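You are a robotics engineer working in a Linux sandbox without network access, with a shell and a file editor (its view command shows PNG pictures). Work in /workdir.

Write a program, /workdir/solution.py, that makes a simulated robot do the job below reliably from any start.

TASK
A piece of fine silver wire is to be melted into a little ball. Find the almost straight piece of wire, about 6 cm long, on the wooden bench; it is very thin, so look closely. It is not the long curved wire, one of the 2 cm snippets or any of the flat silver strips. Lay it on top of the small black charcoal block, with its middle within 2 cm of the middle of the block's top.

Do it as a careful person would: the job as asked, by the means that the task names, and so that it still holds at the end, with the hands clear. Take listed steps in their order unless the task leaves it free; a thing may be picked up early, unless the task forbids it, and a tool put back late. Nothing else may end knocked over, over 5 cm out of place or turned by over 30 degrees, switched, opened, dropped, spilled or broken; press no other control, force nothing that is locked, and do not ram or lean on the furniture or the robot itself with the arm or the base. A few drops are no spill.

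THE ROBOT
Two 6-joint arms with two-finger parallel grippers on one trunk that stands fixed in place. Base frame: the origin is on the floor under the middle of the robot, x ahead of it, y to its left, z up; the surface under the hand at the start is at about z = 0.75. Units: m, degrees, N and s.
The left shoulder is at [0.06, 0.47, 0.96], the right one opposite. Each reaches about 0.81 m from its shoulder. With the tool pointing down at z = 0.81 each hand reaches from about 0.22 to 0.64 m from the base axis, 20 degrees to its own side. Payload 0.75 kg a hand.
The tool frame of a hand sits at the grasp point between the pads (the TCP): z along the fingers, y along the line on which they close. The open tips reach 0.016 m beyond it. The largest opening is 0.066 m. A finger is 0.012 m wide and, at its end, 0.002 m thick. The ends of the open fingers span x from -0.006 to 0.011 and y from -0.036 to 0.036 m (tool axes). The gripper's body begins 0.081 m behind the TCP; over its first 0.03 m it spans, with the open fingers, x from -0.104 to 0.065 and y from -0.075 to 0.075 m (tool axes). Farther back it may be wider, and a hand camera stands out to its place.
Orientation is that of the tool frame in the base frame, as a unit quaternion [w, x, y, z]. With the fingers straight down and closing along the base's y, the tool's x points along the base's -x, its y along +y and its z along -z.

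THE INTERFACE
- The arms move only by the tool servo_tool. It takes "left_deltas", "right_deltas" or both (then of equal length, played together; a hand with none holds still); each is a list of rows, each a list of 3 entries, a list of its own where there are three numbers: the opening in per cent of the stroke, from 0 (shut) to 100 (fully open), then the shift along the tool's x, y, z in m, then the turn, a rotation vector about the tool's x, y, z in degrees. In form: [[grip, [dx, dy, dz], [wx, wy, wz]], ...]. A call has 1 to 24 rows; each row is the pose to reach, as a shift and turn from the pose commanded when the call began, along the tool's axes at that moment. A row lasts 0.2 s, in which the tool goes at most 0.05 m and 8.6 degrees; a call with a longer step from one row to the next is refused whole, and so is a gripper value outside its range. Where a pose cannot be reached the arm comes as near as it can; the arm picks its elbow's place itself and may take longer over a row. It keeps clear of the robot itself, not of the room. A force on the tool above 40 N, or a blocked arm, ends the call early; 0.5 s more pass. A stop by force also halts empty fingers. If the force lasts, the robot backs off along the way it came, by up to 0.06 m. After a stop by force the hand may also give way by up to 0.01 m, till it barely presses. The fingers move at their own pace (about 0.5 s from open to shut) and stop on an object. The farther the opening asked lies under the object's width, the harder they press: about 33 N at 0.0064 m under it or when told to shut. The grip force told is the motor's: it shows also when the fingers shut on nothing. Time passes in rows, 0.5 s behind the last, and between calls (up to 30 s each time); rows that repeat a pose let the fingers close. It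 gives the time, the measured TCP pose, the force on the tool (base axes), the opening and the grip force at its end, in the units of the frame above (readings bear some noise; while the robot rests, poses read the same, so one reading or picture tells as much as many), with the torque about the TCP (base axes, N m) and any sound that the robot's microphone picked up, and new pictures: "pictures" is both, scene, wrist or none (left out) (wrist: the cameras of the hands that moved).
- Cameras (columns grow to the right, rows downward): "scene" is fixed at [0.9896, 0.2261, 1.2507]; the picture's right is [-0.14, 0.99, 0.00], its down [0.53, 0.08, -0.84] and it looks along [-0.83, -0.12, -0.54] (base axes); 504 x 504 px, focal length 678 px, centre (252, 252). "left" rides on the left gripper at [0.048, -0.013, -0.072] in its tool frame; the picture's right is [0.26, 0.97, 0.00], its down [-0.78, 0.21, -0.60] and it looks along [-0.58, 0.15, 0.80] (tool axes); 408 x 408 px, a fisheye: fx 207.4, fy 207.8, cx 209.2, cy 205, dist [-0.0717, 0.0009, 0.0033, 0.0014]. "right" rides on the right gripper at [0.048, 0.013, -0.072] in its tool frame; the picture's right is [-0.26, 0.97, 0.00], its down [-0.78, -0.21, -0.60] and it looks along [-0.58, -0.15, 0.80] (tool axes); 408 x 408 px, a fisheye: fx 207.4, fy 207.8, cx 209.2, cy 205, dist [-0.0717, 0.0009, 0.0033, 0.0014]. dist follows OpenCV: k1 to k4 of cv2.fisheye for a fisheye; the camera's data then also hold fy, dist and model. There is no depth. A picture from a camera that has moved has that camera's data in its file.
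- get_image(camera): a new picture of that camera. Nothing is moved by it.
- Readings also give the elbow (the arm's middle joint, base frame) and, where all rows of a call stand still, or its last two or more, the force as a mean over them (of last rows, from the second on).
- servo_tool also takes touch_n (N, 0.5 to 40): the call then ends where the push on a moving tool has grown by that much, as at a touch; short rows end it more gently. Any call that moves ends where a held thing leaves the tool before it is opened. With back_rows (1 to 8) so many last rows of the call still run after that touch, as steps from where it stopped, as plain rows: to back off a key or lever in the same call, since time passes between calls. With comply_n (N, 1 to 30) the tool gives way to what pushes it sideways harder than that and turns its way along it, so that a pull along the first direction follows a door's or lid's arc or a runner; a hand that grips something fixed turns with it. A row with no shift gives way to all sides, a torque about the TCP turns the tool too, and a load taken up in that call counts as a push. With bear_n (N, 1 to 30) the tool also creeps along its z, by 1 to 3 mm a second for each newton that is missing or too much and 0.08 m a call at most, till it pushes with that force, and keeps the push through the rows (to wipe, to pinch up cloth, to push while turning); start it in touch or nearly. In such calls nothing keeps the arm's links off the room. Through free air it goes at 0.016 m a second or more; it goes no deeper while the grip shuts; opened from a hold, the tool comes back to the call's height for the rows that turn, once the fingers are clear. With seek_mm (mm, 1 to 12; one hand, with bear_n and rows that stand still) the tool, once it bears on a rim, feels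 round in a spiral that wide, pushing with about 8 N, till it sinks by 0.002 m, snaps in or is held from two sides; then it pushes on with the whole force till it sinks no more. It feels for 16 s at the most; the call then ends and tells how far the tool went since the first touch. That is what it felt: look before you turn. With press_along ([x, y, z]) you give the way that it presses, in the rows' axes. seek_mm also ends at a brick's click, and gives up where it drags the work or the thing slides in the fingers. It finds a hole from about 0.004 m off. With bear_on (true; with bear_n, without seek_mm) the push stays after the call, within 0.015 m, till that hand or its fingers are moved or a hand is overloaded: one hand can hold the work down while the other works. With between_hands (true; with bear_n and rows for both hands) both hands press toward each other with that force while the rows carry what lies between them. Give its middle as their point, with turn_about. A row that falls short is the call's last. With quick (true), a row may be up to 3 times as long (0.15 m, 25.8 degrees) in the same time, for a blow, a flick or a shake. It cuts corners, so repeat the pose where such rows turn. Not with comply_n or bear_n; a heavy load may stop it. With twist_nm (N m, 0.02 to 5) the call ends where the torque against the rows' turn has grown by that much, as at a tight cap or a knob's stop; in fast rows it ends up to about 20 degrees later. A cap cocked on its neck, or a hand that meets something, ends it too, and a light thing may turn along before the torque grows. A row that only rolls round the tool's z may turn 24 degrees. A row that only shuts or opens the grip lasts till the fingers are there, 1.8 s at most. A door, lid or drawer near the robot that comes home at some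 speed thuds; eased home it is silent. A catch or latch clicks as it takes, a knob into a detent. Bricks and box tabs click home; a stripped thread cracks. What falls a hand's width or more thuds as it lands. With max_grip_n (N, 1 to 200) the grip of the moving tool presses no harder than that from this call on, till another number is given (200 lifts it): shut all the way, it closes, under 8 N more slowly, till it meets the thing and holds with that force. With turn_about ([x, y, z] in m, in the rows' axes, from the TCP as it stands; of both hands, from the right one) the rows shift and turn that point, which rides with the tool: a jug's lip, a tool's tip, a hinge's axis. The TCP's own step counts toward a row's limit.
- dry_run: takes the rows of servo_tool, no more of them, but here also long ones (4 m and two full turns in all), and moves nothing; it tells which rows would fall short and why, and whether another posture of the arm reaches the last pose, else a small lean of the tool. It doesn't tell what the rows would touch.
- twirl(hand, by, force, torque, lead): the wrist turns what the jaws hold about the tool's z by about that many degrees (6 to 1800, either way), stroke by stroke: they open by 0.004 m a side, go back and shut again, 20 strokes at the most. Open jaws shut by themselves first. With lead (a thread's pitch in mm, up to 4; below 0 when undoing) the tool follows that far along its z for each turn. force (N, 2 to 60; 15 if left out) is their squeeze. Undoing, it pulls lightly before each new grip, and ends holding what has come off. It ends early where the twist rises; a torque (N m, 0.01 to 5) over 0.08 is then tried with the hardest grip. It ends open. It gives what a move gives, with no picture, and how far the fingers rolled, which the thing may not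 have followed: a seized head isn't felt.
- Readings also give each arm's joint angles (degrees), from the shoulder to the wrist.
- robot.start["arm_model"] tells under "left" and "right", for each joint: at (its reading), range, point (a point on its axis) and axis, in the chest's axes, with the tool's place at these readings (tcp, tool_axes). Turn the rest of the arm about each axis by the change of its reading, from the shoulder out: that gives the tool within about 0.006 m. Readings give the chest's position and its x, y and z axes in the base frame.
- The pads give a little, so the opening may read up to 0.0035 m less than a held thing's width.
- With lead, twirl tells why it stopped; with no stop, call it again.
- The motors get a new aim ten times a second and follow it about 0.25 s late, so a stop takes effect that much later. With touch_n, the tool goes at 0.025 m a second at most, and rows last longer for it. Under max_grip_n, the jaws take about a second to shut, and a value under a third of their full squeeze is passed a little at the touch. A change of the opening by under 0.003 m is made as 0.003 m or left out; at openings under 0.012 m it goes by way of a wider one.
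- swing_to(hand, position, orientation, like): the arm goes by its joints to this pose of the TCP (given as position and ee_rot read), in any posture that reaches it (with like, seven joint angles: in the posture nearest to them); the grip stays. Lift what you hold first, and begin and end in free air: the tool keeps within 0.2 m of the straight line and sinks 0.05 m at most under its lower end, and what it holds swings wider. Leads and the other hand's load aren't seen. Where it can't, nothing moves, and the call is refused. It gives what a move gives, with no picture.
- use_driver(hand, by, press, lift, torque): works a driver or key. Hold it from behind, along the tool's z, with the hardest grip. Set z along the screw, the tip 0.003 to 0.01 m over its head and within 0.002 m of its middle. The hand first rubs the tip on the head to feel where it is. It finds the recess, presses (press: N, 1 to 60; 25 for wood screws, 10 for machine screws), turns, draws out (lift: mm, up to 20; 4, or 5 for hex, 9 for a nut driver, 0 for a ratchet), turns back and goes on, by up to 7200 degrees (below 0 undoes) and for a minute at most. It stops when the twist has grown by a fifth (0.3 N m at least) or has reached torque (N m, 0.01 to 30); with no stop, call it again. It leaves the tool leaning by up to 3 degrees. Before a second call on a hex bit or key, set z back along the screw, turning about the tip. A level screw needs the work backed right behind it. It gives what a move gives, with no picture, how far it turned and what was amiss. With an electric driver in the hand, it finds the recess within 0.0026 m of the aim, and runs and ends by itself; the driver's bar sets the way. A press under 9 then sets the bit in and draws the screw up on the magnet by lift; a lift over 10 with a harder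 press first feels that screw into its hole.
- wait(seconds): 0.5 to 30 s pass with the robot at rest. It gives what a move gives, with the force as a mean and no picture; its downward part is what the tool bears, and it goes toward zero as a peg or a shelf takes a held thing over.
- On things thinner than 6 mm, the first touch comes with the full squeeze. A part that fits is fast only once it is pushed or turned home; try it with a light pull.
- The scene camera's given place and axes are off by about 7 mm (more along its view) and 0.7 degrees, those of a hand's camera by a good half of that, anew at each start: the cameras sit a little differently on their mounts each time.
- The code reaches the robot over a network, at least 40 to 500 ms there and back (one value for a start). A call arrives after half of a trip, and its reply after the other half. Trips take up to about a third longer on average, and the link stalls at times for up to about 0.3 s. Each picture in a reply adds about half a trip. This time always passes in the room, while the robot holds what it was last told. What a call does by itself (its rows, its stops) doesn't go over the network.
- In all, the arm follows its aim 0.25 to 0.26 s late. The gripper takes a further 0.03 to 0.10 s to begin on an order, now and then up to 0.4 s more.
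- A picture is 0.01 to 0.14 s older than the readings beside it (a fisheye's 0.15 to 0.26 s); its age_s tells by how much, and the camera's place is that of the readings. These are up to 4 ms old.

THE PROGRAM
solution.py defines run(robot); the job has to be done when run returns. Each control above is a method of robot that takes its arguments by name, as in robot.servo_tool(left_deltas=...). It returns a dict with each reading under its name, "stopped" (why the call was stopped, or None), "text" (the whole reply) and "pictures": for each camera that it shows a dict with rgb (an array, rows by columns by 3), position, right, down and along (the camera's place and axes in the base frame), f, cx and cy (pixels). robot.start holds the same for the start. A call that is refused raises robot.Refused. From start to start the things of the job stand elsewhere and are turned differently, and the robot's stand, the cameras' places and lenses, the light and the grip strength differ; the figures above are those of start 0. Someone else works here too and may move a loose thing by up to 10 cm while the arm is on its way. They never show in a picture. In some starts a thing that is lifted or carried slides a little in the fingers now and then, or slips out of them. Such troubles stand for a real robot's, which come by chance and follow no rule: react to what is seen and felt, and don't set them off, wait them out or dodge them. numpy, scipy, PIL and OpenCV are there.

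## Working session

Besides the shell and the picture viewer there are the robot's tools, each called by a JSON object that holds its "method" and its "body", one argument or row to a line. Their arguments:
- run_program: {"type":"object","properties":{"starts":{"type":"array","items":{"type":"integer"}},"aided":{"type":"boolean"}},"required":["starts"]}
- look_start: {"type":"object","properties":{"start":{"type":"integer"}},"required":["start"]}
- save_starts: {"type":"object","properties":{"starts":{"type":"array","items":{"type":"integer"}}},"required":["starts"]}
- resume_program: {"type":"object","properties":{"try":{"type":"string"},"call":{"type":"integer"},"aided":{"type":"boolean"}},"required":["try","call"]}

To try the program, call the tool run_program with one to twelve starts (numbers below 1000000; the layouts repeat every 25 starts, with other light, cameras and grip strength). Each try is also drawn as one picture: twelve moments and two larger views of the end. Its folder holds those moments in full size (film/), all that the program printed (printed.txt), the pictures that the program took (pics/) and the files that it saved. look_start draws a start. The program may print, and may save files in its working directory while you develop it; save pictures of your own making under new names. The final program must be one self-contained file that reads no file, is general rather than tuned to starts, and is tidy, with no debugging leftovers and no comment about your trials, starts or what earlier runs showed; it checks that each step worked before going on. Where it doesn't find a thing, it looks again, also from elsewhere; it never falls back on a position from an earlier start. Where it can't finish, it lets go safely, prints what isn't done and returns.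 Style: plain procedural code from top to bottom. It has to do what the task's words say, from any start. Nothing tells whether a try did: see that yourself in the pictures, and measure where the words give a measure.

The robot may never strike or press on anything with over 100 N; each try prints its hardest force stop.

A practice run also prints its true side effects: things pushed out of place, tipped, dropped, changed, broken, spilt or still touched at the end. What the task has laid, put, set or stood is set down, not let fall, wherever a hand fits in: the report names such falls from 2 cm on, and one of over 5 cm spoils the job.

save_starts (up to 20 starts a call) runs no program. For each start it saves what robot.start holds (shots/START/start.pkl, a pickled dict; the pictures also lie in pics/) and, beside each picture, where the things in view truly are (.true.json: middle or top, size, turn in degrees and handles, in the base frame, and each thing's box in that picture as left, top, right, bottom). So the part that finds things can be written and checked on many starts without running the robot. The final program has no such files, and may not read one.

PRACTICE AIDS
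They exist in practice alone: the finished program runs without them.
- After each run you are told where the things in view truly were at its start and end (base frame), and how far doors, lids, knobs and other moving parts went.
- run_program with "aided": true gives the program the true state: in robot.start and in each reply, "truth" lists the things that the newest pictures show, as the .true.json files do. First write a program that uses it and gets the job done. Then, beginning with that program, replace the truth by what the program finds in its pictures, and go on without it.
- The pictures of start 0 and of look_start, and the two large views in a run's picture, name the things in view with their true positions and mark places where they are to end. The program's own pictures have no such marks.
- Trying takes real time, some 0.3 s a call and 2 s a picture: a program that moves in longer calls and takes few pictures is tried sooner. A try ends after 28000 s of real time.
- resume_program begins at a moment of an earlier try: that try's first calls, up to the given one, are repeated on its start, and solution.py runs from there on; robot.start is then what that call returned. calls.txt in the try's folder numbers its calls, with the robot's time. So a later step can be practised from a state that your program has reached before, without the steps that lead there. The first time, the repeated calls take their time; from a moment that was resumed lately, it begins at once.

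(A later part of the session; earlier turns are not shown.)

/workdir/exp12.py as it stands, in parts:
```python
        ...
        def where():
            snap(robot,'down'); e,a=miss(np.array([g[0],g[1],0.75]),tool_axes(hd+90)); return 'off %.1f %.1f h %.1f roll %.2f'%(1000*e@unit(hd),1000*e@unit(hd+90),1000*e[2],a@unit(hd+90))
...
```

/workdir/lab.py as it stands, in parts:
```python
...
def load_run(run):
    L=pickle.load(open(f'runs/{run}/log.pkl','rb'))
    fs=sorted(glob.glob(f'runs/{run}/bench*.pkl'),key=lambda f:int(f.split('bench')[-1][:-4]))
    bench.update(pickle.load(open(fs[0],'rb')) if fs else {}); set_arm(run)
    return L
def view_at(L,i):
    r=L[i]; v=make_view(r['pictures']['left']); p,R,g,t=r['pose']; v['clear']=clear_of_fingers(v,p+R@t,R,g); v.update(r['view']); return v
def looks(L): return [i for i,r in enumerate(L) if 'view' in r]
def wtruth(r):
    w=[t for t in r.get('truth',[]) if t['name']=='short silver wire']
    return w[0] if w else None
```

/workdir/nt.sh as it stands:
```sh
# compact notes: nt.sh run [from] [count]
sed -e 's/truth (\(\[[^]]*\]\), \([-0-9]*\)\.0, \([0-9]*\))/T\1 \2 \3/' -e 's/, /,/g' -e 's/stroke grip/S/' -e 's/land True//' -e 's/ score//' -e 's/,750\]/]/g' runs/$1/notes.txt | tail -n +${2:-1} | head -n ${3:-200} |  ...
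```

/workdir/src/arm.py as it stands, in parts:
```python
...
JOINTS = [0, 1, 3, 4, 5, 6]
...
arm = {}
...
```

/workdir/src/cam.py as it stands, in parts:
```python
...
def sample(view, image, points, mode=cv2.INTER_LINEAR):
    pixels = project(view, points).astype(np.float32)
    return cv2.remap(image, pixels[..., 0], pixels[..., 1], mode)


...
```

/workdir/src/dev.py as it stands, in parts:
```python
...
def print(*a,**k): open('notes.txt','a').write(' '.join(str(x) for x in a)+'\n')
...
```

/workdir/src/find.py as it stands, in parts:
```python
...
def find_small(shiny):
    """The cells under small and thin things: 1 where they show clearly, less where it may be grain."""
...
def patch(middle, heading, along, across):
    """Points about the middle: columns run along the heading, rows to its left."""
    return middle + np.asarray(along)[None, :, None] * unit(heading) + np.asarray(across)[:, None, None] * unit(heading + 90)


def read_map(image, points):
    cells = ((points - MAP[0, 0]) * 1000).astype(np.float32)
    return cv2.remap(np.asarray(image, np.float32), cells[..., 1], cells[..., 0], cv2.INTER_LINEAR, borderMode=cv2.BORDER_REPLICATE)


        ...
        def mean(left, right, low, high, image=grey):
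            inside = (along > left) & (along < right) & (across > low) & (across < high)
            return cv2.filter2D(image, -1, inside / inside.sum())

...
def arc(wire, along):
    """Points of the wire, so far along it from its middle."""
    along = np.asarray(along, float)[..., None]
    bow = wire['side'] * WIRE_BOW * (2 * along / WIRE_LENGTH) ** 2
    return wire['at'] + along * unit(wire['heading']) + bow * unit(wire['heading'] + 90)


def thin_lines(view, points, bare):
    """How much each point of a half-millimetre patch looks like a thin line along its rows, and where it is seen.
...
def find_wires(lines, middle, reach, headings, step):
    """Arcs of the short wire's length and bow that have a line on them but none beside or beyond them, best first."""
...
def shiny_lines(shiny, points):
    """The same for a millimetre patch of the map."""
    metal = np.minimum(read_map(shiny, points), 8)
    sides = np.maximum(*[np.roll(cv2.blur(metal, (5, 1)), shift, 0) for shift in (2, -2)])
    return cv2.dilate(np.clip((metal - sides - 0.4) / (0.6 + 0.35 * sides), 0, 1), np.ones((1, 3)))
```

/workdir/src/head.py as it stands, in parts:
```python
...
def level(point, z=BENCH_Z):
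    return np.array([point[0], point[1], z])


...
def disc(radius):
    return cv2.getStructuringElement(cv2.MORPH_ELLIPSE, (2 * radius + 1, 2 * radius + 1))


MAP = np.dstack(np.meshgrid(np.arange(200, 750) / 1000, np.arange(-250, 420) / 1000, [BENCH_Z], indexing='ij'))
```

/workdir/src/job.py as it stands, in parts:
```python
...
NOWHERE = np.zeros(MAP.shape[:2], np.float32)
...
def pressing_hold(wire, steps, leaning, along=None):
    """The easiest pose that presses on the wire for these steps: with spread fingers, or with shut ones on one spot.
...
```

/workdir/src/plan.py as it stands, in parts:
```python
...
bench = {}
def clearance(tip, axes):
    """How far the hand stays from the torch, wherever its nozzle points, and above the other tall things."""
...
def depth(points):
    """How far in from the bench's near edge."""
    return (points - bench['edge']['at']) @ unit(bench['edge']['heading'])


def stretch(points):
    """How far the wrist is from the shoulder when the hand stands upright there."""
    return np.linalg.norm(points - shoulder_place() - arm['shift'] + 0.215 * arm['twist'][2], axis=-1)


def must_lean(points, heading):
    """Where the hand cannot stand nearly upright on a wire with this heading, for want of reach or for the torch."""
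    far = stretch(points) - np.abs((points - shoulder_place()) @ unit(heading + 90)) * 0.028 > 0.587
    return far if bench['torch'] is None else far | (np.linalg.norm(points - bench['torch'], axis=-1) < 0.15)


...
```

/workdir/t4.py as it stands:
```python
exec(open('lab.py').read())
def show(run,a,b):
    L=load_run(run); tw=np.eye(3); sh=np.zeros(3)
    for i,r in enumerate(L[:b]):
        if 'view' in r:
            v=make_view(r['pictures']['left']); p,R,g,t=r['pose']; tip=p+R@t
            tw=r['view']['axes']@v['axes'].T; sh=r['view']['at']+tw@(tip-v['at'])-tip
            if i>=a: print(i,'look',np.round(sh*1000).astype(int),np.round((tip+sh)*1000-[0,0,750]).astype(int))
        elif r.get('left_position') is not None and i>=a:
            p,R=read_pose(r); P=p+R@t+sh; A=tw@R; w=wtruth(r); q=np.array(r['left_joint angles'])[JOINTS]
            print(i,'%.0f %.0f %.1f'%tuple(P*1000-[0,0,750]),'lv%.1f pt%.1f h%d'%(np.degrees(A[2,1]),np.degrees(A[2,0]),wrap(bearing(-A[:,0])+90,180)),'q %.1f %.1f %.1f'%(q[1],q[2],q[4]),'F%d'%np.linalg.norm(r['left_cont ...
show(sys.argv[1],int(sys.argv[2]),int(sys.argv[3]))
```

```bash
cd /workdir; sh nt.sh 052_start34 1 30; echo; sh nt.sh 052_start59 1 16; echo; sh nt.sh 052_start9 1 70; for r in 051_start0 051_start11 052_start9 052_start8 052_start30 052_start35 052_start58; do ls -l --time-style=full-iso runs/$r/notes.txt runs/$r/bench*.pkl | awk '{print $7, $9}' | cut -c1-8,19-; done
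```

```text
tips [ 6.7 -0.8 10.4] 0.7
survey 8 block [596,85] 0 0.48 torch [579,-15] edge 249
guesses 0.71[515,41] 0.51[470,268] 0.49[530,-103] 0.47[375,140]
  look [517,49] -66 1 0.43 miss [-6,5] 1 T[520,36] -90 0
  look2 [517,49] -66 1 0.43 miss [-6,5] 1 T[520,36] -90 0
  look22 [517,49] -66 1 0.43 miss [-6,5] 1 T[520,36] -90 0
  look [455,267] 39 1 0.49 miss [-12,10] -4 T[520,36] -90 0
  look2 [455,267] 39 1 0.49 miss [-12,10] -4 T[520,36] -90 0
  look22 [476,269] 42 1 0.49 miss [4,-3] -1 T[520,36] -90 0
STOPPED 66 stopped in row 6 (left hand): the force on the tool passed its limit a
  look [526,-97] -4 -1 0.04 miss [-4,6] -4 T[520,36] -90 0
  look2 [526,-97] -4 -1 0.04 miss [-4,6] -4 T[520,36] -90 0
  look [373,169] -81 -1 0.07 miss [-29,-2] 9 T[520,36] -90 0
  look2 [365,159] -91 1 0.15 miss [-19,-10] -1 T[520,36] -90 0
  look22 [366,141] -92 -1 0.17 miss [-1,-9] -2 T[520,36] -90 0
survey 8 block [594,85] 0 0.48 torch [582,-12] edge 249
guesses 0.59[518,39] 0.47[370,-61] 0.45[469,335] 0.41[553,101]
  look [514,57] -77 1 0.08 miss [-19,4] -9 T[520,36] -90 0
  look2 [514,57] -77 1 0.08 miss [-19,4] -9 T[520,36] -90 0
  look22 [516,40] -67 1 0.27 miss [-2,0] 1 T[520,36] -90 0
  look [371,-57] -92 1 0.32 miss [-4,1] -2 T[520,36] -90 0
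  look2 [371,-57] -92 1 0.32 miss [-4,1] -2 T[520,36] -90 0
  look22 [371,-57] -92 1 0.32 miss [-4,1] -2 T[520,36] -90 0
  look [471,330] 0 1 0.38 miss [2,-5] 0 T[520,36] -90 0
  look2 [472,330] 0 1 0.45 miss [3,-5] 0 T[520,36] -90 0
  look22 [472,330] 0 1 0.46 miss [3,-5] 0 T[520,36] -90 0
  look [553,104] -87 -1 0.21 miss [-3,0] 0 T[520,36] -90 0
  look2 [552,108] -83 -1 0.24 miss [-8,0] 4 T[520,36] -90 0
  look22 [552,108] -83 -1 0.24 miss [-8,0] 4 T[520,36] -90 0
survey 8 block [575,168] 0 0.5 torch [579,-14] edge 249

tips [ 5.6 -1.2 11.3] 1.0
survey 8 block [595,87] 0 0.65 torch [578,-11] edge 250
guesses 0.79[517,41] 0.54[525,-100] 0.43[457,291] 0.43[461,300]
  look [509,60] -82 1 0.08 miss [-21,1] -14 T[520,35] -90 0
  look2 [520,34] -67 1 0.14 miss [7,0] 0 T[520,35] -90 0
  look22 [516,40] -66 1 0.47 miss [0,0] 2 T[520,35] -90 0
STOPPED 50 stopped in row 6 (left hand): the force on the tool passed its limit a
  look [532,-96] -9 -1 0.06 miss [7,4] -9 T[520,35] -90 0
STOPPED 55 stopped in row 4 (left hand): the force on the tool passed its limit a
  look [458,291] 47 -1 0.21 miss [1,-1] 2 T[520,35] -90 0
  look2 [464,298] 46 -1 0.26 miss [10,0] 1 T[520,35] -90 0
  look22 [467,301] 45 -1 0.38 miss [15,0] 0 T[520,35] -90 0
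  look [470,304] 38 1 0.28 miss [10,-3] -2 T[520,35] -90 0
  look2 [470,304] 38 1 0.28 miss [10,-3] -2 T[520,35] -90 0
  look22 [469,303] 38 1 0.29 miss [8,-3] -2 T[520,35] -90 0
survey 8 block [594,87] 0 0.61 torch [580,-10] edge 251

tips [ 6.8 -0.5  5. ] 1.2
survey 8 block [594,78] 0 0.54 torch [580,-27] edge 238
guesses 0.72[514,29] 0.52[435,228] 0.46[289,-20] 0.39[475,273]
  look [516,23] -65 1 0.42 miss [6,0] 3 T[520,35] -90 0
  look2 [516,23] -65 1 0.42 miss [6,0] 3 T[520,35] -90 0
  look22 [516,23] -65 1 0.42 miss [6,0] 3 T[520,35] -90 0
  look [428,220] 43 -1 0.14 miss [-11,-1] 0 T[520,35] -90 0
  look2 [439,229] 43 -1 0.14 miss [3,-1] 0 T[520,35] -90 0
  look22 [427,217] 42 -1 0.14 miss [-14,-2] 0 T[520,35] -90 0
  look [289,-14] -88 -1 0.19 miss [-6,0] 2 T[520,35] -90 0
  look2 [298,-33] -80 1 0.23 miss [13,9] 10 T[520,35] -90 0
  look22 [300,-41] -77 1 0.23 miss [21,11] 13 T[520,35] -90 0
  look [472,266] 41 1 0.51 miss [-6,-3] -2 T[520,35] -90 0
  look2 [473,266] 41 1 0.54 miss [-6,-3] -1 T[520,35] -90 0
  look22 [474,267] 41 1 0.55 miss [-5,-3] -1 T[520,35] -90 0
survey 8 block [594,77] 0 0.54 torch [583,-25] edge 238
guesses 0.77[513,31] 0.62[476,333] 0.53[443,234] 0.44[428,259]
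  look [519,22] -71 1 0.06 miss [10,2] -3 T[520,35] -90 0
  look2 [513,30] -66 1 0.30 miss [1,0] 1 T[520,35] -90 0
  look22 [513,30] -66 1 0.39 miss [0,0] 1 T[520,35] -90 0
  look [479,331] -2 -1 0.34 miss [3,-2] -2 T[520,35] -90 0
  look2 [479,332] 1 -1 0.47 miss [3,-1] 1 T[520,35] -90 0
  look22 [480,332] 0 -1 0.50 miss [4,-1] 0 T[520,35] -90 0
  look [445,235] 43 -1 0.16 miss [2,-1] 1 T[520,35] -90 0
  look2 [445,235] 43 -1 0.16 miss [2,-1] 1 T[520,35] -90 0
  look22 [445,235] 43 -1 0.16 miss [2,-1] 1 T[520,35] -90 0
  look [419,250] 43 -1 0.13 miss [-13,0] -2 T[520,35] -90 0
  look2 [421,252] 43 -1 0.13 miss [-10,0] -2 T[520,35] -90 0
  look22 [421,252] 43 -1 0.13 miss [-10,0] -2 T[520,35] -90 0
survey 8 block [592,77] 0 0.49 torch [579,-30] edge 238
guesses 0.69[514,29] 0.42[566,199] 0.41[316,211] 0.40[301,247]
  look [516,21] -68 -1 0.07 miss [8,-1] -1 T[520,35] -90 0
  look2 [513,31] -67 1 0.48 miss [-3,-1] 1 T[520,35] -90 0
  look22 [512,31] -67 1 0.56 miss [-3,-1] 1 T[520,35] -90 0
  look [513,30] -66 1 0.38 miss [1,0] 1 T[520,35] -90 0
  look2 [513,31] -67 1 0.38 miss [1,0] 0 T[520,35] -90 0
  look22 [513,30] -66 1 0.48 miss [2,0] 1 T[520,35] -90 0
S 0 tool 24 lean 32 r 0.611 w 0.515 q 50  [1,1,3] to [497,65] -66 sag [-1,0]
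  look [508,48] -72 1 0.54 miss [15,4] -6 T[515,53] -94 0
  look2 [508,48] -72 1 0.56 miss [15,4] -6 T[515,53] -94 0
S 0 tool 18 lean 33 r 0.599 w 0.510 q 49  [1,1,4] to [492,89] -72 sag [-1,0]
  look [500,85] -77 -1 0.22 miss [5,9] -5 T[515,53] -94 0
  look2 [503,67] -80 1 0.34 miss [23,7] -8 T[515,53] -94 0
  look22 [503,67] -80 1 0.34 miss [23,7] -8 T[515,53] -94 0
S 0 tool 10 lean 25 r 0.587 w 0.526 q 51 land False [2,3,7] to [495,104] -80 sag [-1,0]
  look [505,56] -73 1 0.53 miss [11,0] 8 T[514,54] -95 0
  look2 [505,56] -73 1 0.53 miss [11,0] 8 T[514,54] -95 0
S 0 tool 17 lean 24 r 0.590 w 0.522 q 50  [2,1,3] to [489,96] -73 sag [-1,0]
  look [507,58] -73 -1 0.31 miss [38,8] 0 T[516,58] -89 0
  look2 [507,58] -73 -1 0.31 miss [38,8] 0 T[516,58] -89 0
  look22 [507,58] -73 -1 0.31 miss [38,8] 0 T[516,58] -89 0
S 0 tool 17 lean 25 r 0.595 w 0.527 q 51 land False [3,2,8] to [492,98] -73 sag [-1,0]
  look [508,53] -66 1 0.54 miss [5,0] 7 T[516,58] -89 0
  look2 [508,53] -66 1 0.58 miss [5,0] 7 T[516,58] -89 0
S 0 tool 24 lean 25 r 0.593 w 0.518 q 49  [1,1,2] to [488,93] -66 sag [-1,-1]
  look [501,78] -71 1 0.39 miss [17,6] -5 T[514,67] -91 0
  look2 [501,78] -71 1 0.39 miss [17,6] -5 T[514,67] -91 0
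  look22 [501,78] -71 1 0.39 miss [17,6] -5 T[514,67] -91 0
S 0 tool 19 lean 9 r 0.577 w 0.553 q 54 land False [2,1,5] to [490,100] -71 sag [-1,0]
  look [506,63] -69 1 0.61 miss [16,0] 1 T[513,68] -91 0
S 0 tool 21 lean 25 r 0.589 w 0.519 q 49 land False [2,2,5] to [490,98] -69 sag [-1,-1]
  look [506,63] -70 1 0.69 miss [0,0] 0 T[513,68] -91 0
S 0 tool 20 lean 25 r 0.587 w 0.516 q 49  [2,0,3] to [490,98] -70 sag [-1,0]
  look [499,84] -75 1 0.37 miss [13,6] -5 T[511,71] -96 0
  look2 [499,84] -75 1 0.37 miss [13,6] -5 T[511,71] -96 0
  look22 [499,84] -75 1 0.37 miss [13,6] -5 T[511,71] -96 0
S 0 tool 15 lean 8 r 0.572 w 0.553 q 54  [1,2,4] to [491,99] -75 sag [0,-1]
  look [502,71] -77 1 0.40 miss [25,5] -3 T[511,70] -96 0
  look2 [502,73] -78 1 0.43 miss [24,5] -3 T[511,70] -96 0
S 0 tool 12 lean 17 r 0.582 w 0.540 q 52 land False [1,2,7] to [493,98] -78 sag [-1,-1]
23:02:23 runs/051_start0/bench41.pkl
23:15:31 runs/051_start0/notes.txt
23:02:58 runs/051_start11/bench40.pkl
23:14:32 runs/051_start11/notes.txt
23:35:34 runs/052_start9/bench183.pkl
23:55:37 runs/052_start9/bench551.pkl
00:00:47 runs/052_start9/notes.txt
23:27:49 runs/052_start8/bench40.pkl
23:42:10 runs/052_start8/notes.txt
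23:27:43 runs/052_start30/bench41.pkl
23:34:09 runs/052_start30/notes.txt
23:27:58 runs/052_start35/bench40.pkl
23:34:23 runs/052_start35/notes.txt
23:27:55 runs/052_start58/bench46.pkl
23:56:19 runs/052_start58/notes.txt
```

```bash
cd /workdir; cat > t15.py <<'EOF'
exec(open('lab.py').read())
L=load_run('052_start9'); ks=[i for i in looks(L) if i>150][:60]
print(ks); print(np.array(arm['model']['range'])[JOINTS].tolist())
ims=[]
for i in [k for k in ks if k>170][:8]:
    v=view_at(L,i); im=v['rgb'].copy(); w=wtruth(L[i])
    ims.append(im)
o=np.vstack([np.hstack(ims[:4]),np.hstack(ims[4:8])]); cv2.imwrite('o.png',o[...,::-1])
EOF
python3 t15.py; python3 t4.py 052_start9 186 245
```

```text
[153, 157, 160, 164, 167, 171, 178, 180, 182, 184, 186, 188, 201, 203, 216, 218, 220, 229, 231, 243, 245, 247, 255, 257, 271, 273, 275, 284, 293, 304, 306, 308, 321, 323, 332, 344, 346, 348, 359, 361, 363, 372, 384, 393, 405, 417, 430, 443, 456, 473, 485, 498, 513, 529, 543, 545, 552, 554, 556, 558]
[[-175.0, 175.0], [-104.0, 70.0], [2.0, 178.0], [-175.0, 175.0], [-105.0, 126.0], [-175.0, 175.0]]
186 look [ -9 -11 -16] [505  70  32]
187 512 51 39.0 lv-30.3 pt0.2 h-66 q 46.3 74.0 33.9 F19 ('520 35', -90, 0)
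188 look [ -8 -11 -16] [513  51  39]
189 510 44 9.8 lv-31.2 pt-0.3 h-66 q 49.3 74.9 29.1 F6 ('520 35', -90, 0)
190 510 45 8.4 lv-30.9 pt-0.7 h-66 q 49.4 75.0 29.0 F5 ('520 35', -90, 0)
191 509 46 3.0 lv-30.5 pt-0.3 h-65 q 49.9 74.9 28.9 F16 ('520 35', -90, 4)
192 509 45 3.1 lv-30.5 pt-0.3 h-65 q 49.9 74.9 28.9 F17 ('520 35', -90, 3)
193 504 49 2.5 lv-30.5 pt-0.5 h-66 q 49.0 76.7 28.4 F19 ('520 36', -91, 5)
194 502 56 2.7 lv-30.5 pt0.0 h-66 q 48.2 78.5 28.2 F21 ('518 42', -92, 3)
195 498 69 2.0 lv-30.5 pt-0.2 h-66 q 46.5 82.3 26.8 F21 ('515 53', -94, 0)
196 494 76 2.0 lv-30.8 pt-0.3 h-65 q 45.2 85.1 25.5 F25 ('515 53', -94, 0)
197 494 76 1.8 lv-31.3 pt-0.2 h-65 q 45.3 85.2 25.5 F30 ('515 53', -94, 0)
198 494 76 2.4 lv-31.4 pt-0.7 h-66 q 45.2 85.5 25.0 F18 ('515 53', -94, 0)
199 493 74 36.0 lv-31.7 pt-0.6 h-66 q 41.0 85.9 27.5 F16 ('515 53', -94, 0)
200 499 80 34.4 lv-15.7 pt-0.3 h-66 q 47.3 67.5 50.2 F20 ('515 53', -94, 0)
201 look [ -4  -4 -14] [504  87  36]
202 491 99 32.9 lv-16.1 pt0.2 h-65 q 44.6 73.6 47.8 F22 ('515 53', -94, 0)
203 look [ -5  -4 -15] [490  99  32]
204 507 63 9.3 lv-30.7 pt-0.6 h-72 q 48.9 76.0 33.3 F6 ('515 53', -94, 0)
205 505 64 6.8 lv-30.8 pt-0.5 h-72 q 49.0 76.6 32.9 F5 ('515 53', -94, 0)
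206 504 64 4.3 lv-30.9 pt-0.4 h-72 q 49.2 76.6 32.8 F14 ('515 53', -94, 0)
207 504 64 4.3 lv-30.9 pt-0.4 h-72 q 49.2 76.6 32.9 F11 ('515 53', -94, 0)
208 499 73 3.9 lv-30.9 pt-0.4 h-71 q 47.7 80.0 31.5 F24 ('515 53', -94, 0)
209 495 79 4.0 lv-30.6 pt-0.1 h-72 q 46.9 81.6 31.9 F25 ('515 53', -94, 0)
210 493 85 3.9 lv-30.4 pt-0.1 h-72 q 46.2 82.9 31.9 F25 ('515 53', -94, 0)
211 486 103 3.7 lv-30.3 pt-0.0 h-72 q 43.9 87.8 30.7 F24 ('515 53', -94, 0)
212 486 103 3.7 lv-30.4 pt0.1 h-72 q 43.9 87.8 30.8 F29 ('515 53', -94, 0)
213 486 103 4.4 lv-30.7 pt0.1 h-72 q 43.7 88.1 30.6 F18 ('515 53', -94, 0)
214 487 102 38.0 lv-31.1 pt-0.1 h-72 q 39.6 88.4 33.0 F18 ('515 53', -94, 0)
215 493 106 32.0 lv-7.8 pt0.2 h-72 q 49.2 63.2 60.6 F16 ('515 53', -94, 0)
216 look [ -2  -1 -13] [495 108  34]
217 486 126 32.9 lv-8.3 pt-0.2 h-72 q 45.4 70.7 57.0 F24 ('515 53', -94, 0)
218 look [ -3  -1 -14] [485 126  32]
219 492 107 38.7 lv-7.9 pt-0.1 h-72 q 48.4 63.5 61.1 F22 ('515 53', -94, 0)
220 look [ -2  -1 -13] [493 106  39]
221 504 81 9.1 lv-23.7 pt-0.3 h-80 q 50.7 69.7 45.1 F5 ('515 53', -94, 0)
222 503 82 7.6 lv-23.9 pt-0.6 h-80 q 50.6 70.4 44.5 F23 ('514 53', -95, 1)
223 503 82 6.6 lv-24.2 pt-0.5 h-80 q 50.6 70.7 44.0 F15 ('515 53', -94, 2)
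224 504 82 6.6 lv-24.2 pt-0.5 h-79 q 50.6 70.7 44.0 F11 ('515 53', -94, 3)
225 504 82 6.7 lv-24.1 pt-0.3 h-79 q 50.6 70.6 44.1 F8 ('515 53', -94, 4)
226 502 84 13.0 lv-23.8 pt-0.6 h-80 q 49.5 71.4 44.4 F23 ('514 54', -95, 0)
227 501 85 32.0 lv-23.8 pt-0.4 h-80 q 47.3 71.6 46.4 F10 ('514 54', -95, 0)
228 508 85 33.5 lv-23.4 pt-0.2 h-80 q 48.6 68.5 48.6 F19 ('514 54', -95, 0)
229 look [ -8  -7 -17] [503  79  30]
230 506 106 33.6 lv-23.4 pt-0.1 h-80 q 45.2 74.4 46.1 F23 ('514 54', -95, 0)
231 look [ -8  -7 -16] [506 106  34]
232 501 71 8.1 lv-23.7 pt-0.3 h-72 q 48.9 72.8 39.2 F17 ('514 54', -95, 0)
233 502 70 2.7 lv-23.6 pt-0.3 h-72 q 49.7 72.2 39.0 F16 ('515 54', -95, 0)
234 502 70 2.7 lv-23.6 pt-0.3 h-72 q 49.8 72.1 39.0 F16 ('515 53', -95, 1)
235 495 79 2.0 lv-23.4 pt-0.4 h-72 q 47.9 76.1 37.2 F20 ('514 56', -94, 5)
236 491 90 1.5 lv-23.9 pt-0.3 h-72 q 46.2 79.7 35.5 F25 ('516 58', -89, 0)
237 488 100 1.6 lv-23.7 pt-0.2 h-72 q 45.2 81.9 35.4 F25 ('516 58', -89, 0)
238 486 107 1.4 lv-23.6 pt-0.1 h-73 q 44.4 83.5 35.1 F26 ('516 58', -89, 0)
239 486 107 1.5 lv-23.7 pt0.2 h-72 q 44.4 83.4 35.2 F34 ('516 58', -89, 0)
240 488 106 2.3 lv-24.1 pt-0.7 h-72 q 44.3 83.7 34.2 F16 ('516 58', -89, 0)
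241 485 106 35.6 lv-24.2 pt-0.7 h-72 q 40.2 84.1 37.3 F18 ('516 58', -89, 0)
242 496 98 31.0 lv0.3 pt-0.2 h-71 q 55.9 49.0 73.5 F26 ('516 58', -89, 0)
243 look [  0   1 -11] [503 105  36]
244 490 115 32.1 lv0.0 pt0.2 h-72 q 53.2 55.3 71.4 F28 ('516 58', -89, 0)
```

View /workdir/o.png

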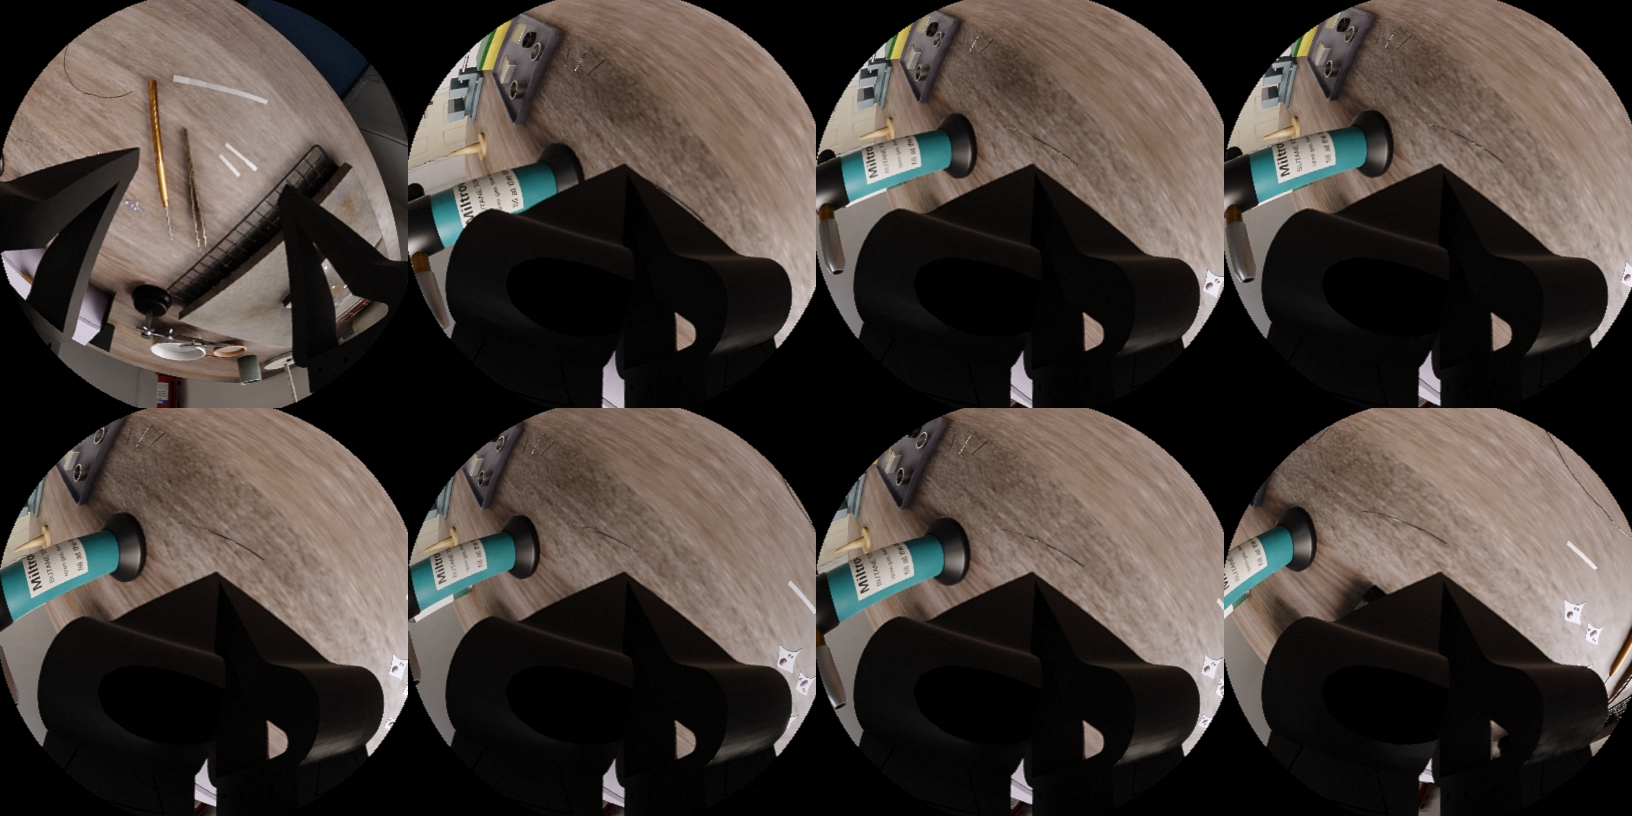

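```bash
cd /workdir; cat > t16.py <<'EOF'
exec(open('lab.py').read())
L=load_run('052_start9'); ims=[]
for at,h in (([.474,.267],41),([.480,.332],0),([.513,.030],-66)):
    at=level(at); ks=[i for i in looks(L) if i<200]
    ks=sorted(ks,key=lambda i:np.linalg.norm(L[i]['view']['at']-at))[:4]
    row=[]
    for i in ks:
        v=view_at(L,i); P=patch(at,h,np.arange(-150,150)*0.0004,np.arange(-70,70)*0.0004)
        im=sample(v,v['rgb'],P,cv2.INTER_CUBIC); im=np.clip(im.astype(float)*1.6,0,255).astype('u1')
        ln,seen=thin_lines(v,patch(at,h,np.arange(-120,120)*0.0005,np.arange(-56,56)*0.0005),NOWHERE)
        l=cv2.resize((np.dstack([ln*seen,ln*seen,np.where(seen,ln,0.4)])*255).astype('u1'),(300,140))
        row.append(np.vstack([im,l]))
    ims.append(np.hstack(row))
cv2.imwrite('o.png',np.vstack(ims)[...,::-1])
EOF
python3 t16.py
```

```text
(no output)
```

View /workdir/o.png

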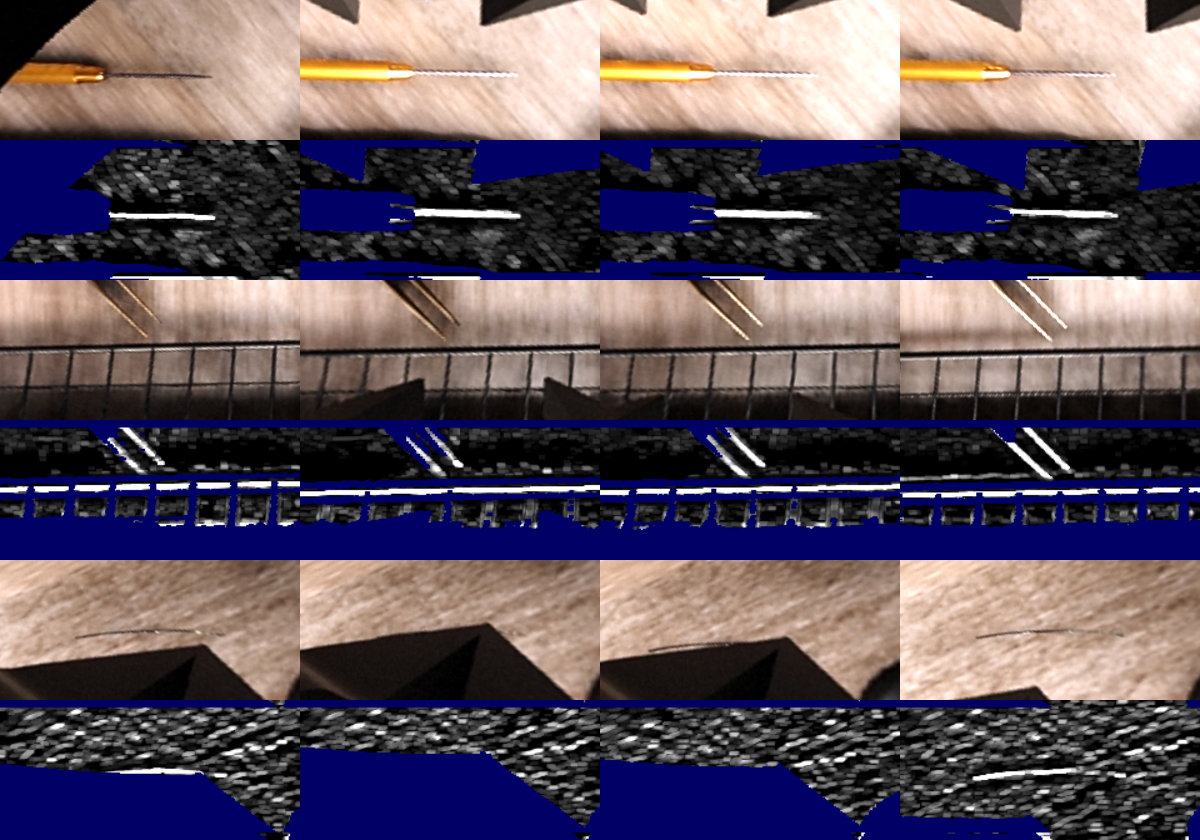

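```bash
cd /workdir; ls runs/*/bench*.pkl | wc -l; cat > t17.py <<'EOF'
exec(open('lab.py').read())
import os
def attached(things,wire):
    along=np.arange(0.033,0.046,0.001)
    grown=cv2.dilate((things>0.7).astype(np.uint8),disc(1))
    return [read_map(grown,arc(wire,[e*along])).mean() for e in (1,-1)]
out=[]
for d in sorted(glob.glob('runs/0[45]*')):
    run=d[5:]
    if int(run[:3])<46 or not glob.glob(d+'/bench*.pkl'): continue
    L=load_run(run); w=[wtruth(r) for r in L if wtruth(r)]
    if not w or 'shiny' not in bench: continue
    c=np.array(w[0]['centre'])
    things=np.maximum(find_small(bench['shiny'])*(depth(MAP)>0.006),bench['things'])
    gs=find_wires(lambda p: np.where(depth(p)<0.004,0.35,shiny_lines(bench['shiny'],p)),level([0.44,0.09]),0.25,np.arange(-90,90,2.5),0.001)
    gs=[g for g in gs if depth(g['at'])>0 and read_map(bench['thick'],arc(g,[np.linspace(-0.025,0.025,11)])).mean()<0.15]
    print(run,*['%s%.2f/%.1f,%.1f@%d,%d'%('*' if np.linalg.norm(g['at']-c)<0.02 else '',g['score'],*attached(things,g),*(g['at'][:2]*1000)) for g in gs[:3]],flush=True)
EOF
timeout 550 python3 t17.py
```

```text
70
046_start10 *0.57/0.5,0.3@406,124 0.54/1.0,1.0@539,-102 0.45/0.0,1.0@462,295
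046_start12 *0.94/0.0,0.1@412,15 0.44/0.8,0.0@476,-138 0.41/0.9,0.9@488,327
046_start4 *0.55/0.0,0.5@413,12 0.45/0.0,1.0@479,269 0.42/0.0,0.0@299,-19
046_start5 *0.49/0.2,0.4@410,25 0.40/0.0,0.0@576,226 0.40/0.0,0.0@371,-52
046_start6 *0.90/0.0,1.0@438,130 0.48/0.0,0.0@419,-107 0.42/1.0,0.6@361,283
050_start0 *0.84/0.0,0.0@534,143 0.43/0.0,1.0@481,220 0.41/0.0,0.1@485,167
050_start10 *0.57/0.6,0.3@405,125 0.55/1.0,0.2@531,-103 0.47/0.0,0.0@419,-53
050_start11 *0.95/0.0,0.0@445,64 0.50/0.0,0.0@419,-96 0.46/0.0,1.0@481,222
050_start12 *0.76/0.0,0.1@413,14 0.47/0.0,0.0@429,-100 0.41/0.0,0.0@306,-22
050_start8 *0.87/0.0,0.0@519,151 0.47/0.0,0.0@588,171 0.44/0.6,0.6@451,285
051_start0 *0.87/0.0,0.0@534,143 0.54/0.0,1.0@478,217 0.47/0.0,0.0@298,-60
051_start11 *0.95/0.0,0.0@446,62 0.38/0.9,0.0@411,197 0.37/0.0,0.0@490,173
051_start31 *0.78/0.0,0.9@431,131 0.56/0.9,1.0@514,290 0.46/0.0,0.0@416,-107
051_start33 *0.99/0.0,0.0@522,153 0.46/1.0,1.0@467,288 0.46/0.0,0.0@590,177
051_start37 *0.61/0.0,0.0@403,20 0.40/1.0,1.0@392,333 0.34/0.9,0.0@469,-157
051_start8 *0.62/0.0,0.0@520,150 0.46/0.0,0.0@287,109 0.44/0.0,1.0@379,78
051_start9 *0.93/0.0,0.0@512,31 0.53/0.0,0.0@582,212 0.44/0.0,1.0@474,272
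052_start30 *0.69/0.0,0.8@420,21 0.48/0.9,0.8@617,-64 0.47/0.0,1.0@486,268
052_start35 *0.49/0.8,0.4@405,128 0.42/0.0,0.0@624,-40 0.41/0.0,0.0@376,-44
052_start58 *0.85/0.0,0.0@519,153 0.46/1.0,1.0@512,292 0.45/0.0,0.0@287,109
052_start8 *0.83/0.0,0.0@519,151 0.46/0.0,0.0@302,-65 0.42/0.0,0.9@379,80
052_start9 *0.69/0.0,0.0@514,28 0.42/0.0,0.0@566,198 0.41/0.1,0.0@315,211
```

```bash
cd /workdir; cat > t18.py <<'EOF'
import re,glob,numpy as np
for d in sorted(glob.glob('runs/0[45]*')):
    if int(d[5:8])<47: continue
    try: ls=open(d+'/notes.txt').read().split('\n')
    except: continue
    for i,l in enumerate(ls):
        if l.startswith('guesses'):
            G=[(float(s),int(x),int(y)) for s,x,y in re.findall(r'([\d.]+)\[(-?\d+), (-?\d+)\]',l)]; res={}
            for m in ls[i+1:]:
                if m.startswith('STOP') or m.startswith('no reg'): continue
                k=re.match(r'\s+look\d* \[(-?\d+), (-?\d+)\] (-?\d+) (-?\d) score (\S+)',m)
                if not k: break
                x,y=int(k[1]),int(k[2]); g=min(G,key=lambda g:np.hypot(g[1]-x,g[2]-y)); res[g]=max(res.get(g,0),float(k[5]))
            print(d[5:].replace('_start','/'),*['%.2f+%.2f@%d,%d'%(g[0],v,g[1],g[2]) for g,v in res.items()])
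EOF
python3 t18.py | grep -v '^05[3-9]/\(58\|8\|32\) '
```

```text
050/0 0.84+0.84@535,143
050/10 0.57+0.83@406,126
050/11 0.95+0.92@445,64
050/11 0.80+0.78@290,40
050/12 0.76+0.85@413,15
050/32 0.84+0.18@331,197 0.46+0.36@473,317 0.40+0.23@368,-29
050/32 0.72+0.76@331,195
050/8 0.87+0.84@520,151
050/8 0.49+0.16@473,287 0.39+0.14@433,168 0.36+0.49@375,277
050/8 0.54+0.19@272,-21 0.41+0.21@581,183 0.37+0.37@474,207
050/8 0.46+0.21@586,183 0.45+0.21@302,-66 0.44+0.41@481,213
050/9 0.44+0.20@374,278 0.44+0.22@410,-99 0.43+0.19@262,-1 0.42+0.50@476,273
050/9 0.71+0.42@514,30 0.53+0.11@439,230 0.39+0.26@582,219 0.38+0.24@445,125
050/9 0.50+0.44@515,27 0.46+0.13@408,-61 0.43+0.24@259,32 0.41+0.20@301,248
051/0 0.87+0.85@535,143
051/11 0.95+0.87@446,62
051/31 0.78+0.81@431,132
051/31 0.79+0.79@320,-39
051/33 0.99+0.90@523,154
051/34 0.42+0.48@484,334
051/34 0.42+0.21@379,296 0.39+0.32@583,221 0.37+0.32@370,-67
051/34 0.43+0.49@480,275 0.41+0.29@583,221
051/37 0.61+0.90@404,21
051/8 0.62+0.82@521,151
051/9 0.93+0.72@513,31
052/30 0.69+0.85@421,21
052/34 0.71+0.43@515,41 0.51+0.49@470,268 0.49+0.04@530,-103 0.47+0.17@375,140
052/34 0.59+0.27@518,39 0.47+0.32@370,-61 0.45+0.46@469,335 0.41+0.24@553,101
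052/34 0.63+0.45@518,37 0.41+0.37@371,-51
052/35 0.49+0.81@406,129
052/58 0.85+0.86@520,154
052/59 0.79+0.47@517,41 0.54+0.06@525,-100 0.43+0.21@457,291 0.43+0.38@461,300
052/59 0.61+0.39@517,40 0.56+0.05@523,-101 0.44+0.43@488,284 0.43+0.13@442,279
052/59 0.85+0.47@516,42 0.46+0.27@583,212 0.41+0.44@478,274 0.36+0.24@586,68
052/8 0.83+0.84@520,151
052/9 0.72+0.42@514,29 0.52+0.14@435,228 0.46+0.23@289,-20 0.39+0.55@475,273
052/9 0.77+0.39@513,31 0.62+0.50@476,333 0.53+0.16@443,234 0.44+0.13@428,259
052/9 0.69+0.56@514,29
053/2 0.83+0.80@358,126
054/108 0.75+0.90@516,153
054/83 0.88+0.77@517,150
058/108 0.85+0.88@515,152
058/83 0.88+0.75@517,149
```

```bash
cd /workdir; cat > t19.py <<'EOF'
exec(open('lab.py').read())
L=load_run('052_start9'); arm['reply']=L[45]
for torch,at,h in (([.578,-.011],[.517,.041],-66),([.58,-.027],[.514,.029],-66),([.578,-.011],[.525,-.1],-4),([.578,-.011],[.458,.291],45),([.58,-.027],[.582,.212],-60),([.585,-.075],[.535,.143],-66),([.585,-.075],[.42,-.1],-66),([.585,-.075],[.37,-.06],-66),([.585,-.075],[.5,0],-66),([.585,-.075],[.47,-.05],-66),([.585,-.075],[.56,.06],-66)):
    bench['torch']=level(torch); bench.pop('tall',None); g=dict(at=level(at),heading=h,side=1)
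    hold=pressing_hold(g,[np.r_[g['at'][:2],h]],must_lean(g['at'],h))
    print(at,h,'stretch %.3f lean %d strain %.1f clear %.0f'%(stretch(g['at']),np.degrees(np.arccos(-hold['axes'][2,2])),hold['strain'],1000*clearance(hold['tip'],hold['axes'])))
EOF
python3 t19.py; python3 t4.py 052_start59 44 57
```

```text
[0.517, 0.041] -66 stretch 0.627 lean 39 strain 1.4 clear 26
[0.514, 0.029] -66 stretch 0.633 lean 39 strain 1.4 clear 31
[0.525, -0.1] -4 stretch 0.736 lean 40 strain 23.5 clear 14
[0.458, 0.291] 45 stretch 0.437 lean 0 strain 0.1 clear 50
[0.582, 0.212] -60 stretch 0.582 lean 0 strain 1.1 clear 50
44 look [-11  -6 -14] [522  60  39]
45 520 58 179.9 lv-37.2 pt-0.3 h-67 q 31.7 75.2 39.7 F7 ('520 35', -90, 0)
46 519 22 179.1 lv-29.4 pt7.9 h-60 q 41.3 54.6 56.0 F22 ('520 35', -90, 0)
47 513 -17 179.7 lv-21.7 pt6.7 h-45 q 56.3 23.2 75.6 F23 ('520 35', -90, 0)
48 494 -36 165.6 lv-23.6 pt0.5 h-24 q 57.3 23.8 75.3 F24 ('520 35', -90, 0)
49 488 -59 166.4 lv-36.8 pt4.2 h0 q 60.3 23.6 72.7 F10 ('520 35', -90, 0)
50 499 -82 96.9 lv-37.9 pt8.4 h0 q 67.6 23.7 62.5 F5 ('520 35', -90, 0)
51 476 -79 104.3 lv-36.6 pt5.5 h0 q 64.8 26.5 66.6 F31 ('520 35', -90, 0)
52 483 -90 83.7 lv-37.8 pt8.3 h0 q 68.1 25.2 62.5 F12 ('520 35', -90, 0)
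53 look [0 3 1] [493 -80  99]
54 490 -63 91.3 lv-36.5 pt3.9 h0 q 67.7 23.8 67.5 F27 None
55 498 -77 129.8 lv-38.6 pt9.0 h0 q 66.7 20.2 66.5 F3 None
56 490 -65 161.1 lv-37.9 pt7.5 h0 q 60.0 26.9 67.9 F29 None/workdir/t19.py:6: RuntimeWarning: invalid value encountered in arccos
  print(at,h,'stretch %.3f lean %d strain %.1f clear %.0f'%(stretch(g['at']),np.degrees(np.arccos(-hold['axes'][2,2])),hold['strain'],1000*clearance(hold['tip'],hold['axes'])))
Traceback (most recent call last):
  File "/workdir/t19.py", line 6, in <module>
    print(at,h,'stretch %.3f lean %d strain %.1f clear %.0f'%(stretch(g['at']),np.degrees(np.arccos(-hold['axes'][2,2])),hold['strain'],1000*clearance(hold['tip'],hold['axes'])))
               ~~~~~~~~~~~~~~~~~~~~~~~~~~~~~~~~~~~~~~~~~~~~~^~~~~~~~~~~~~~~~~~~~~~~~~~~~~~~~~~~~~~~~~~~~~~~~~~~~~~~~~~~~~~~~~~~~~~~~~~~~~~~~~~~~~~~~~~~~~~~~~~~~~~~~~~~~~~~~~~~~~
ValueError: cannot convert float NaN to integer
```

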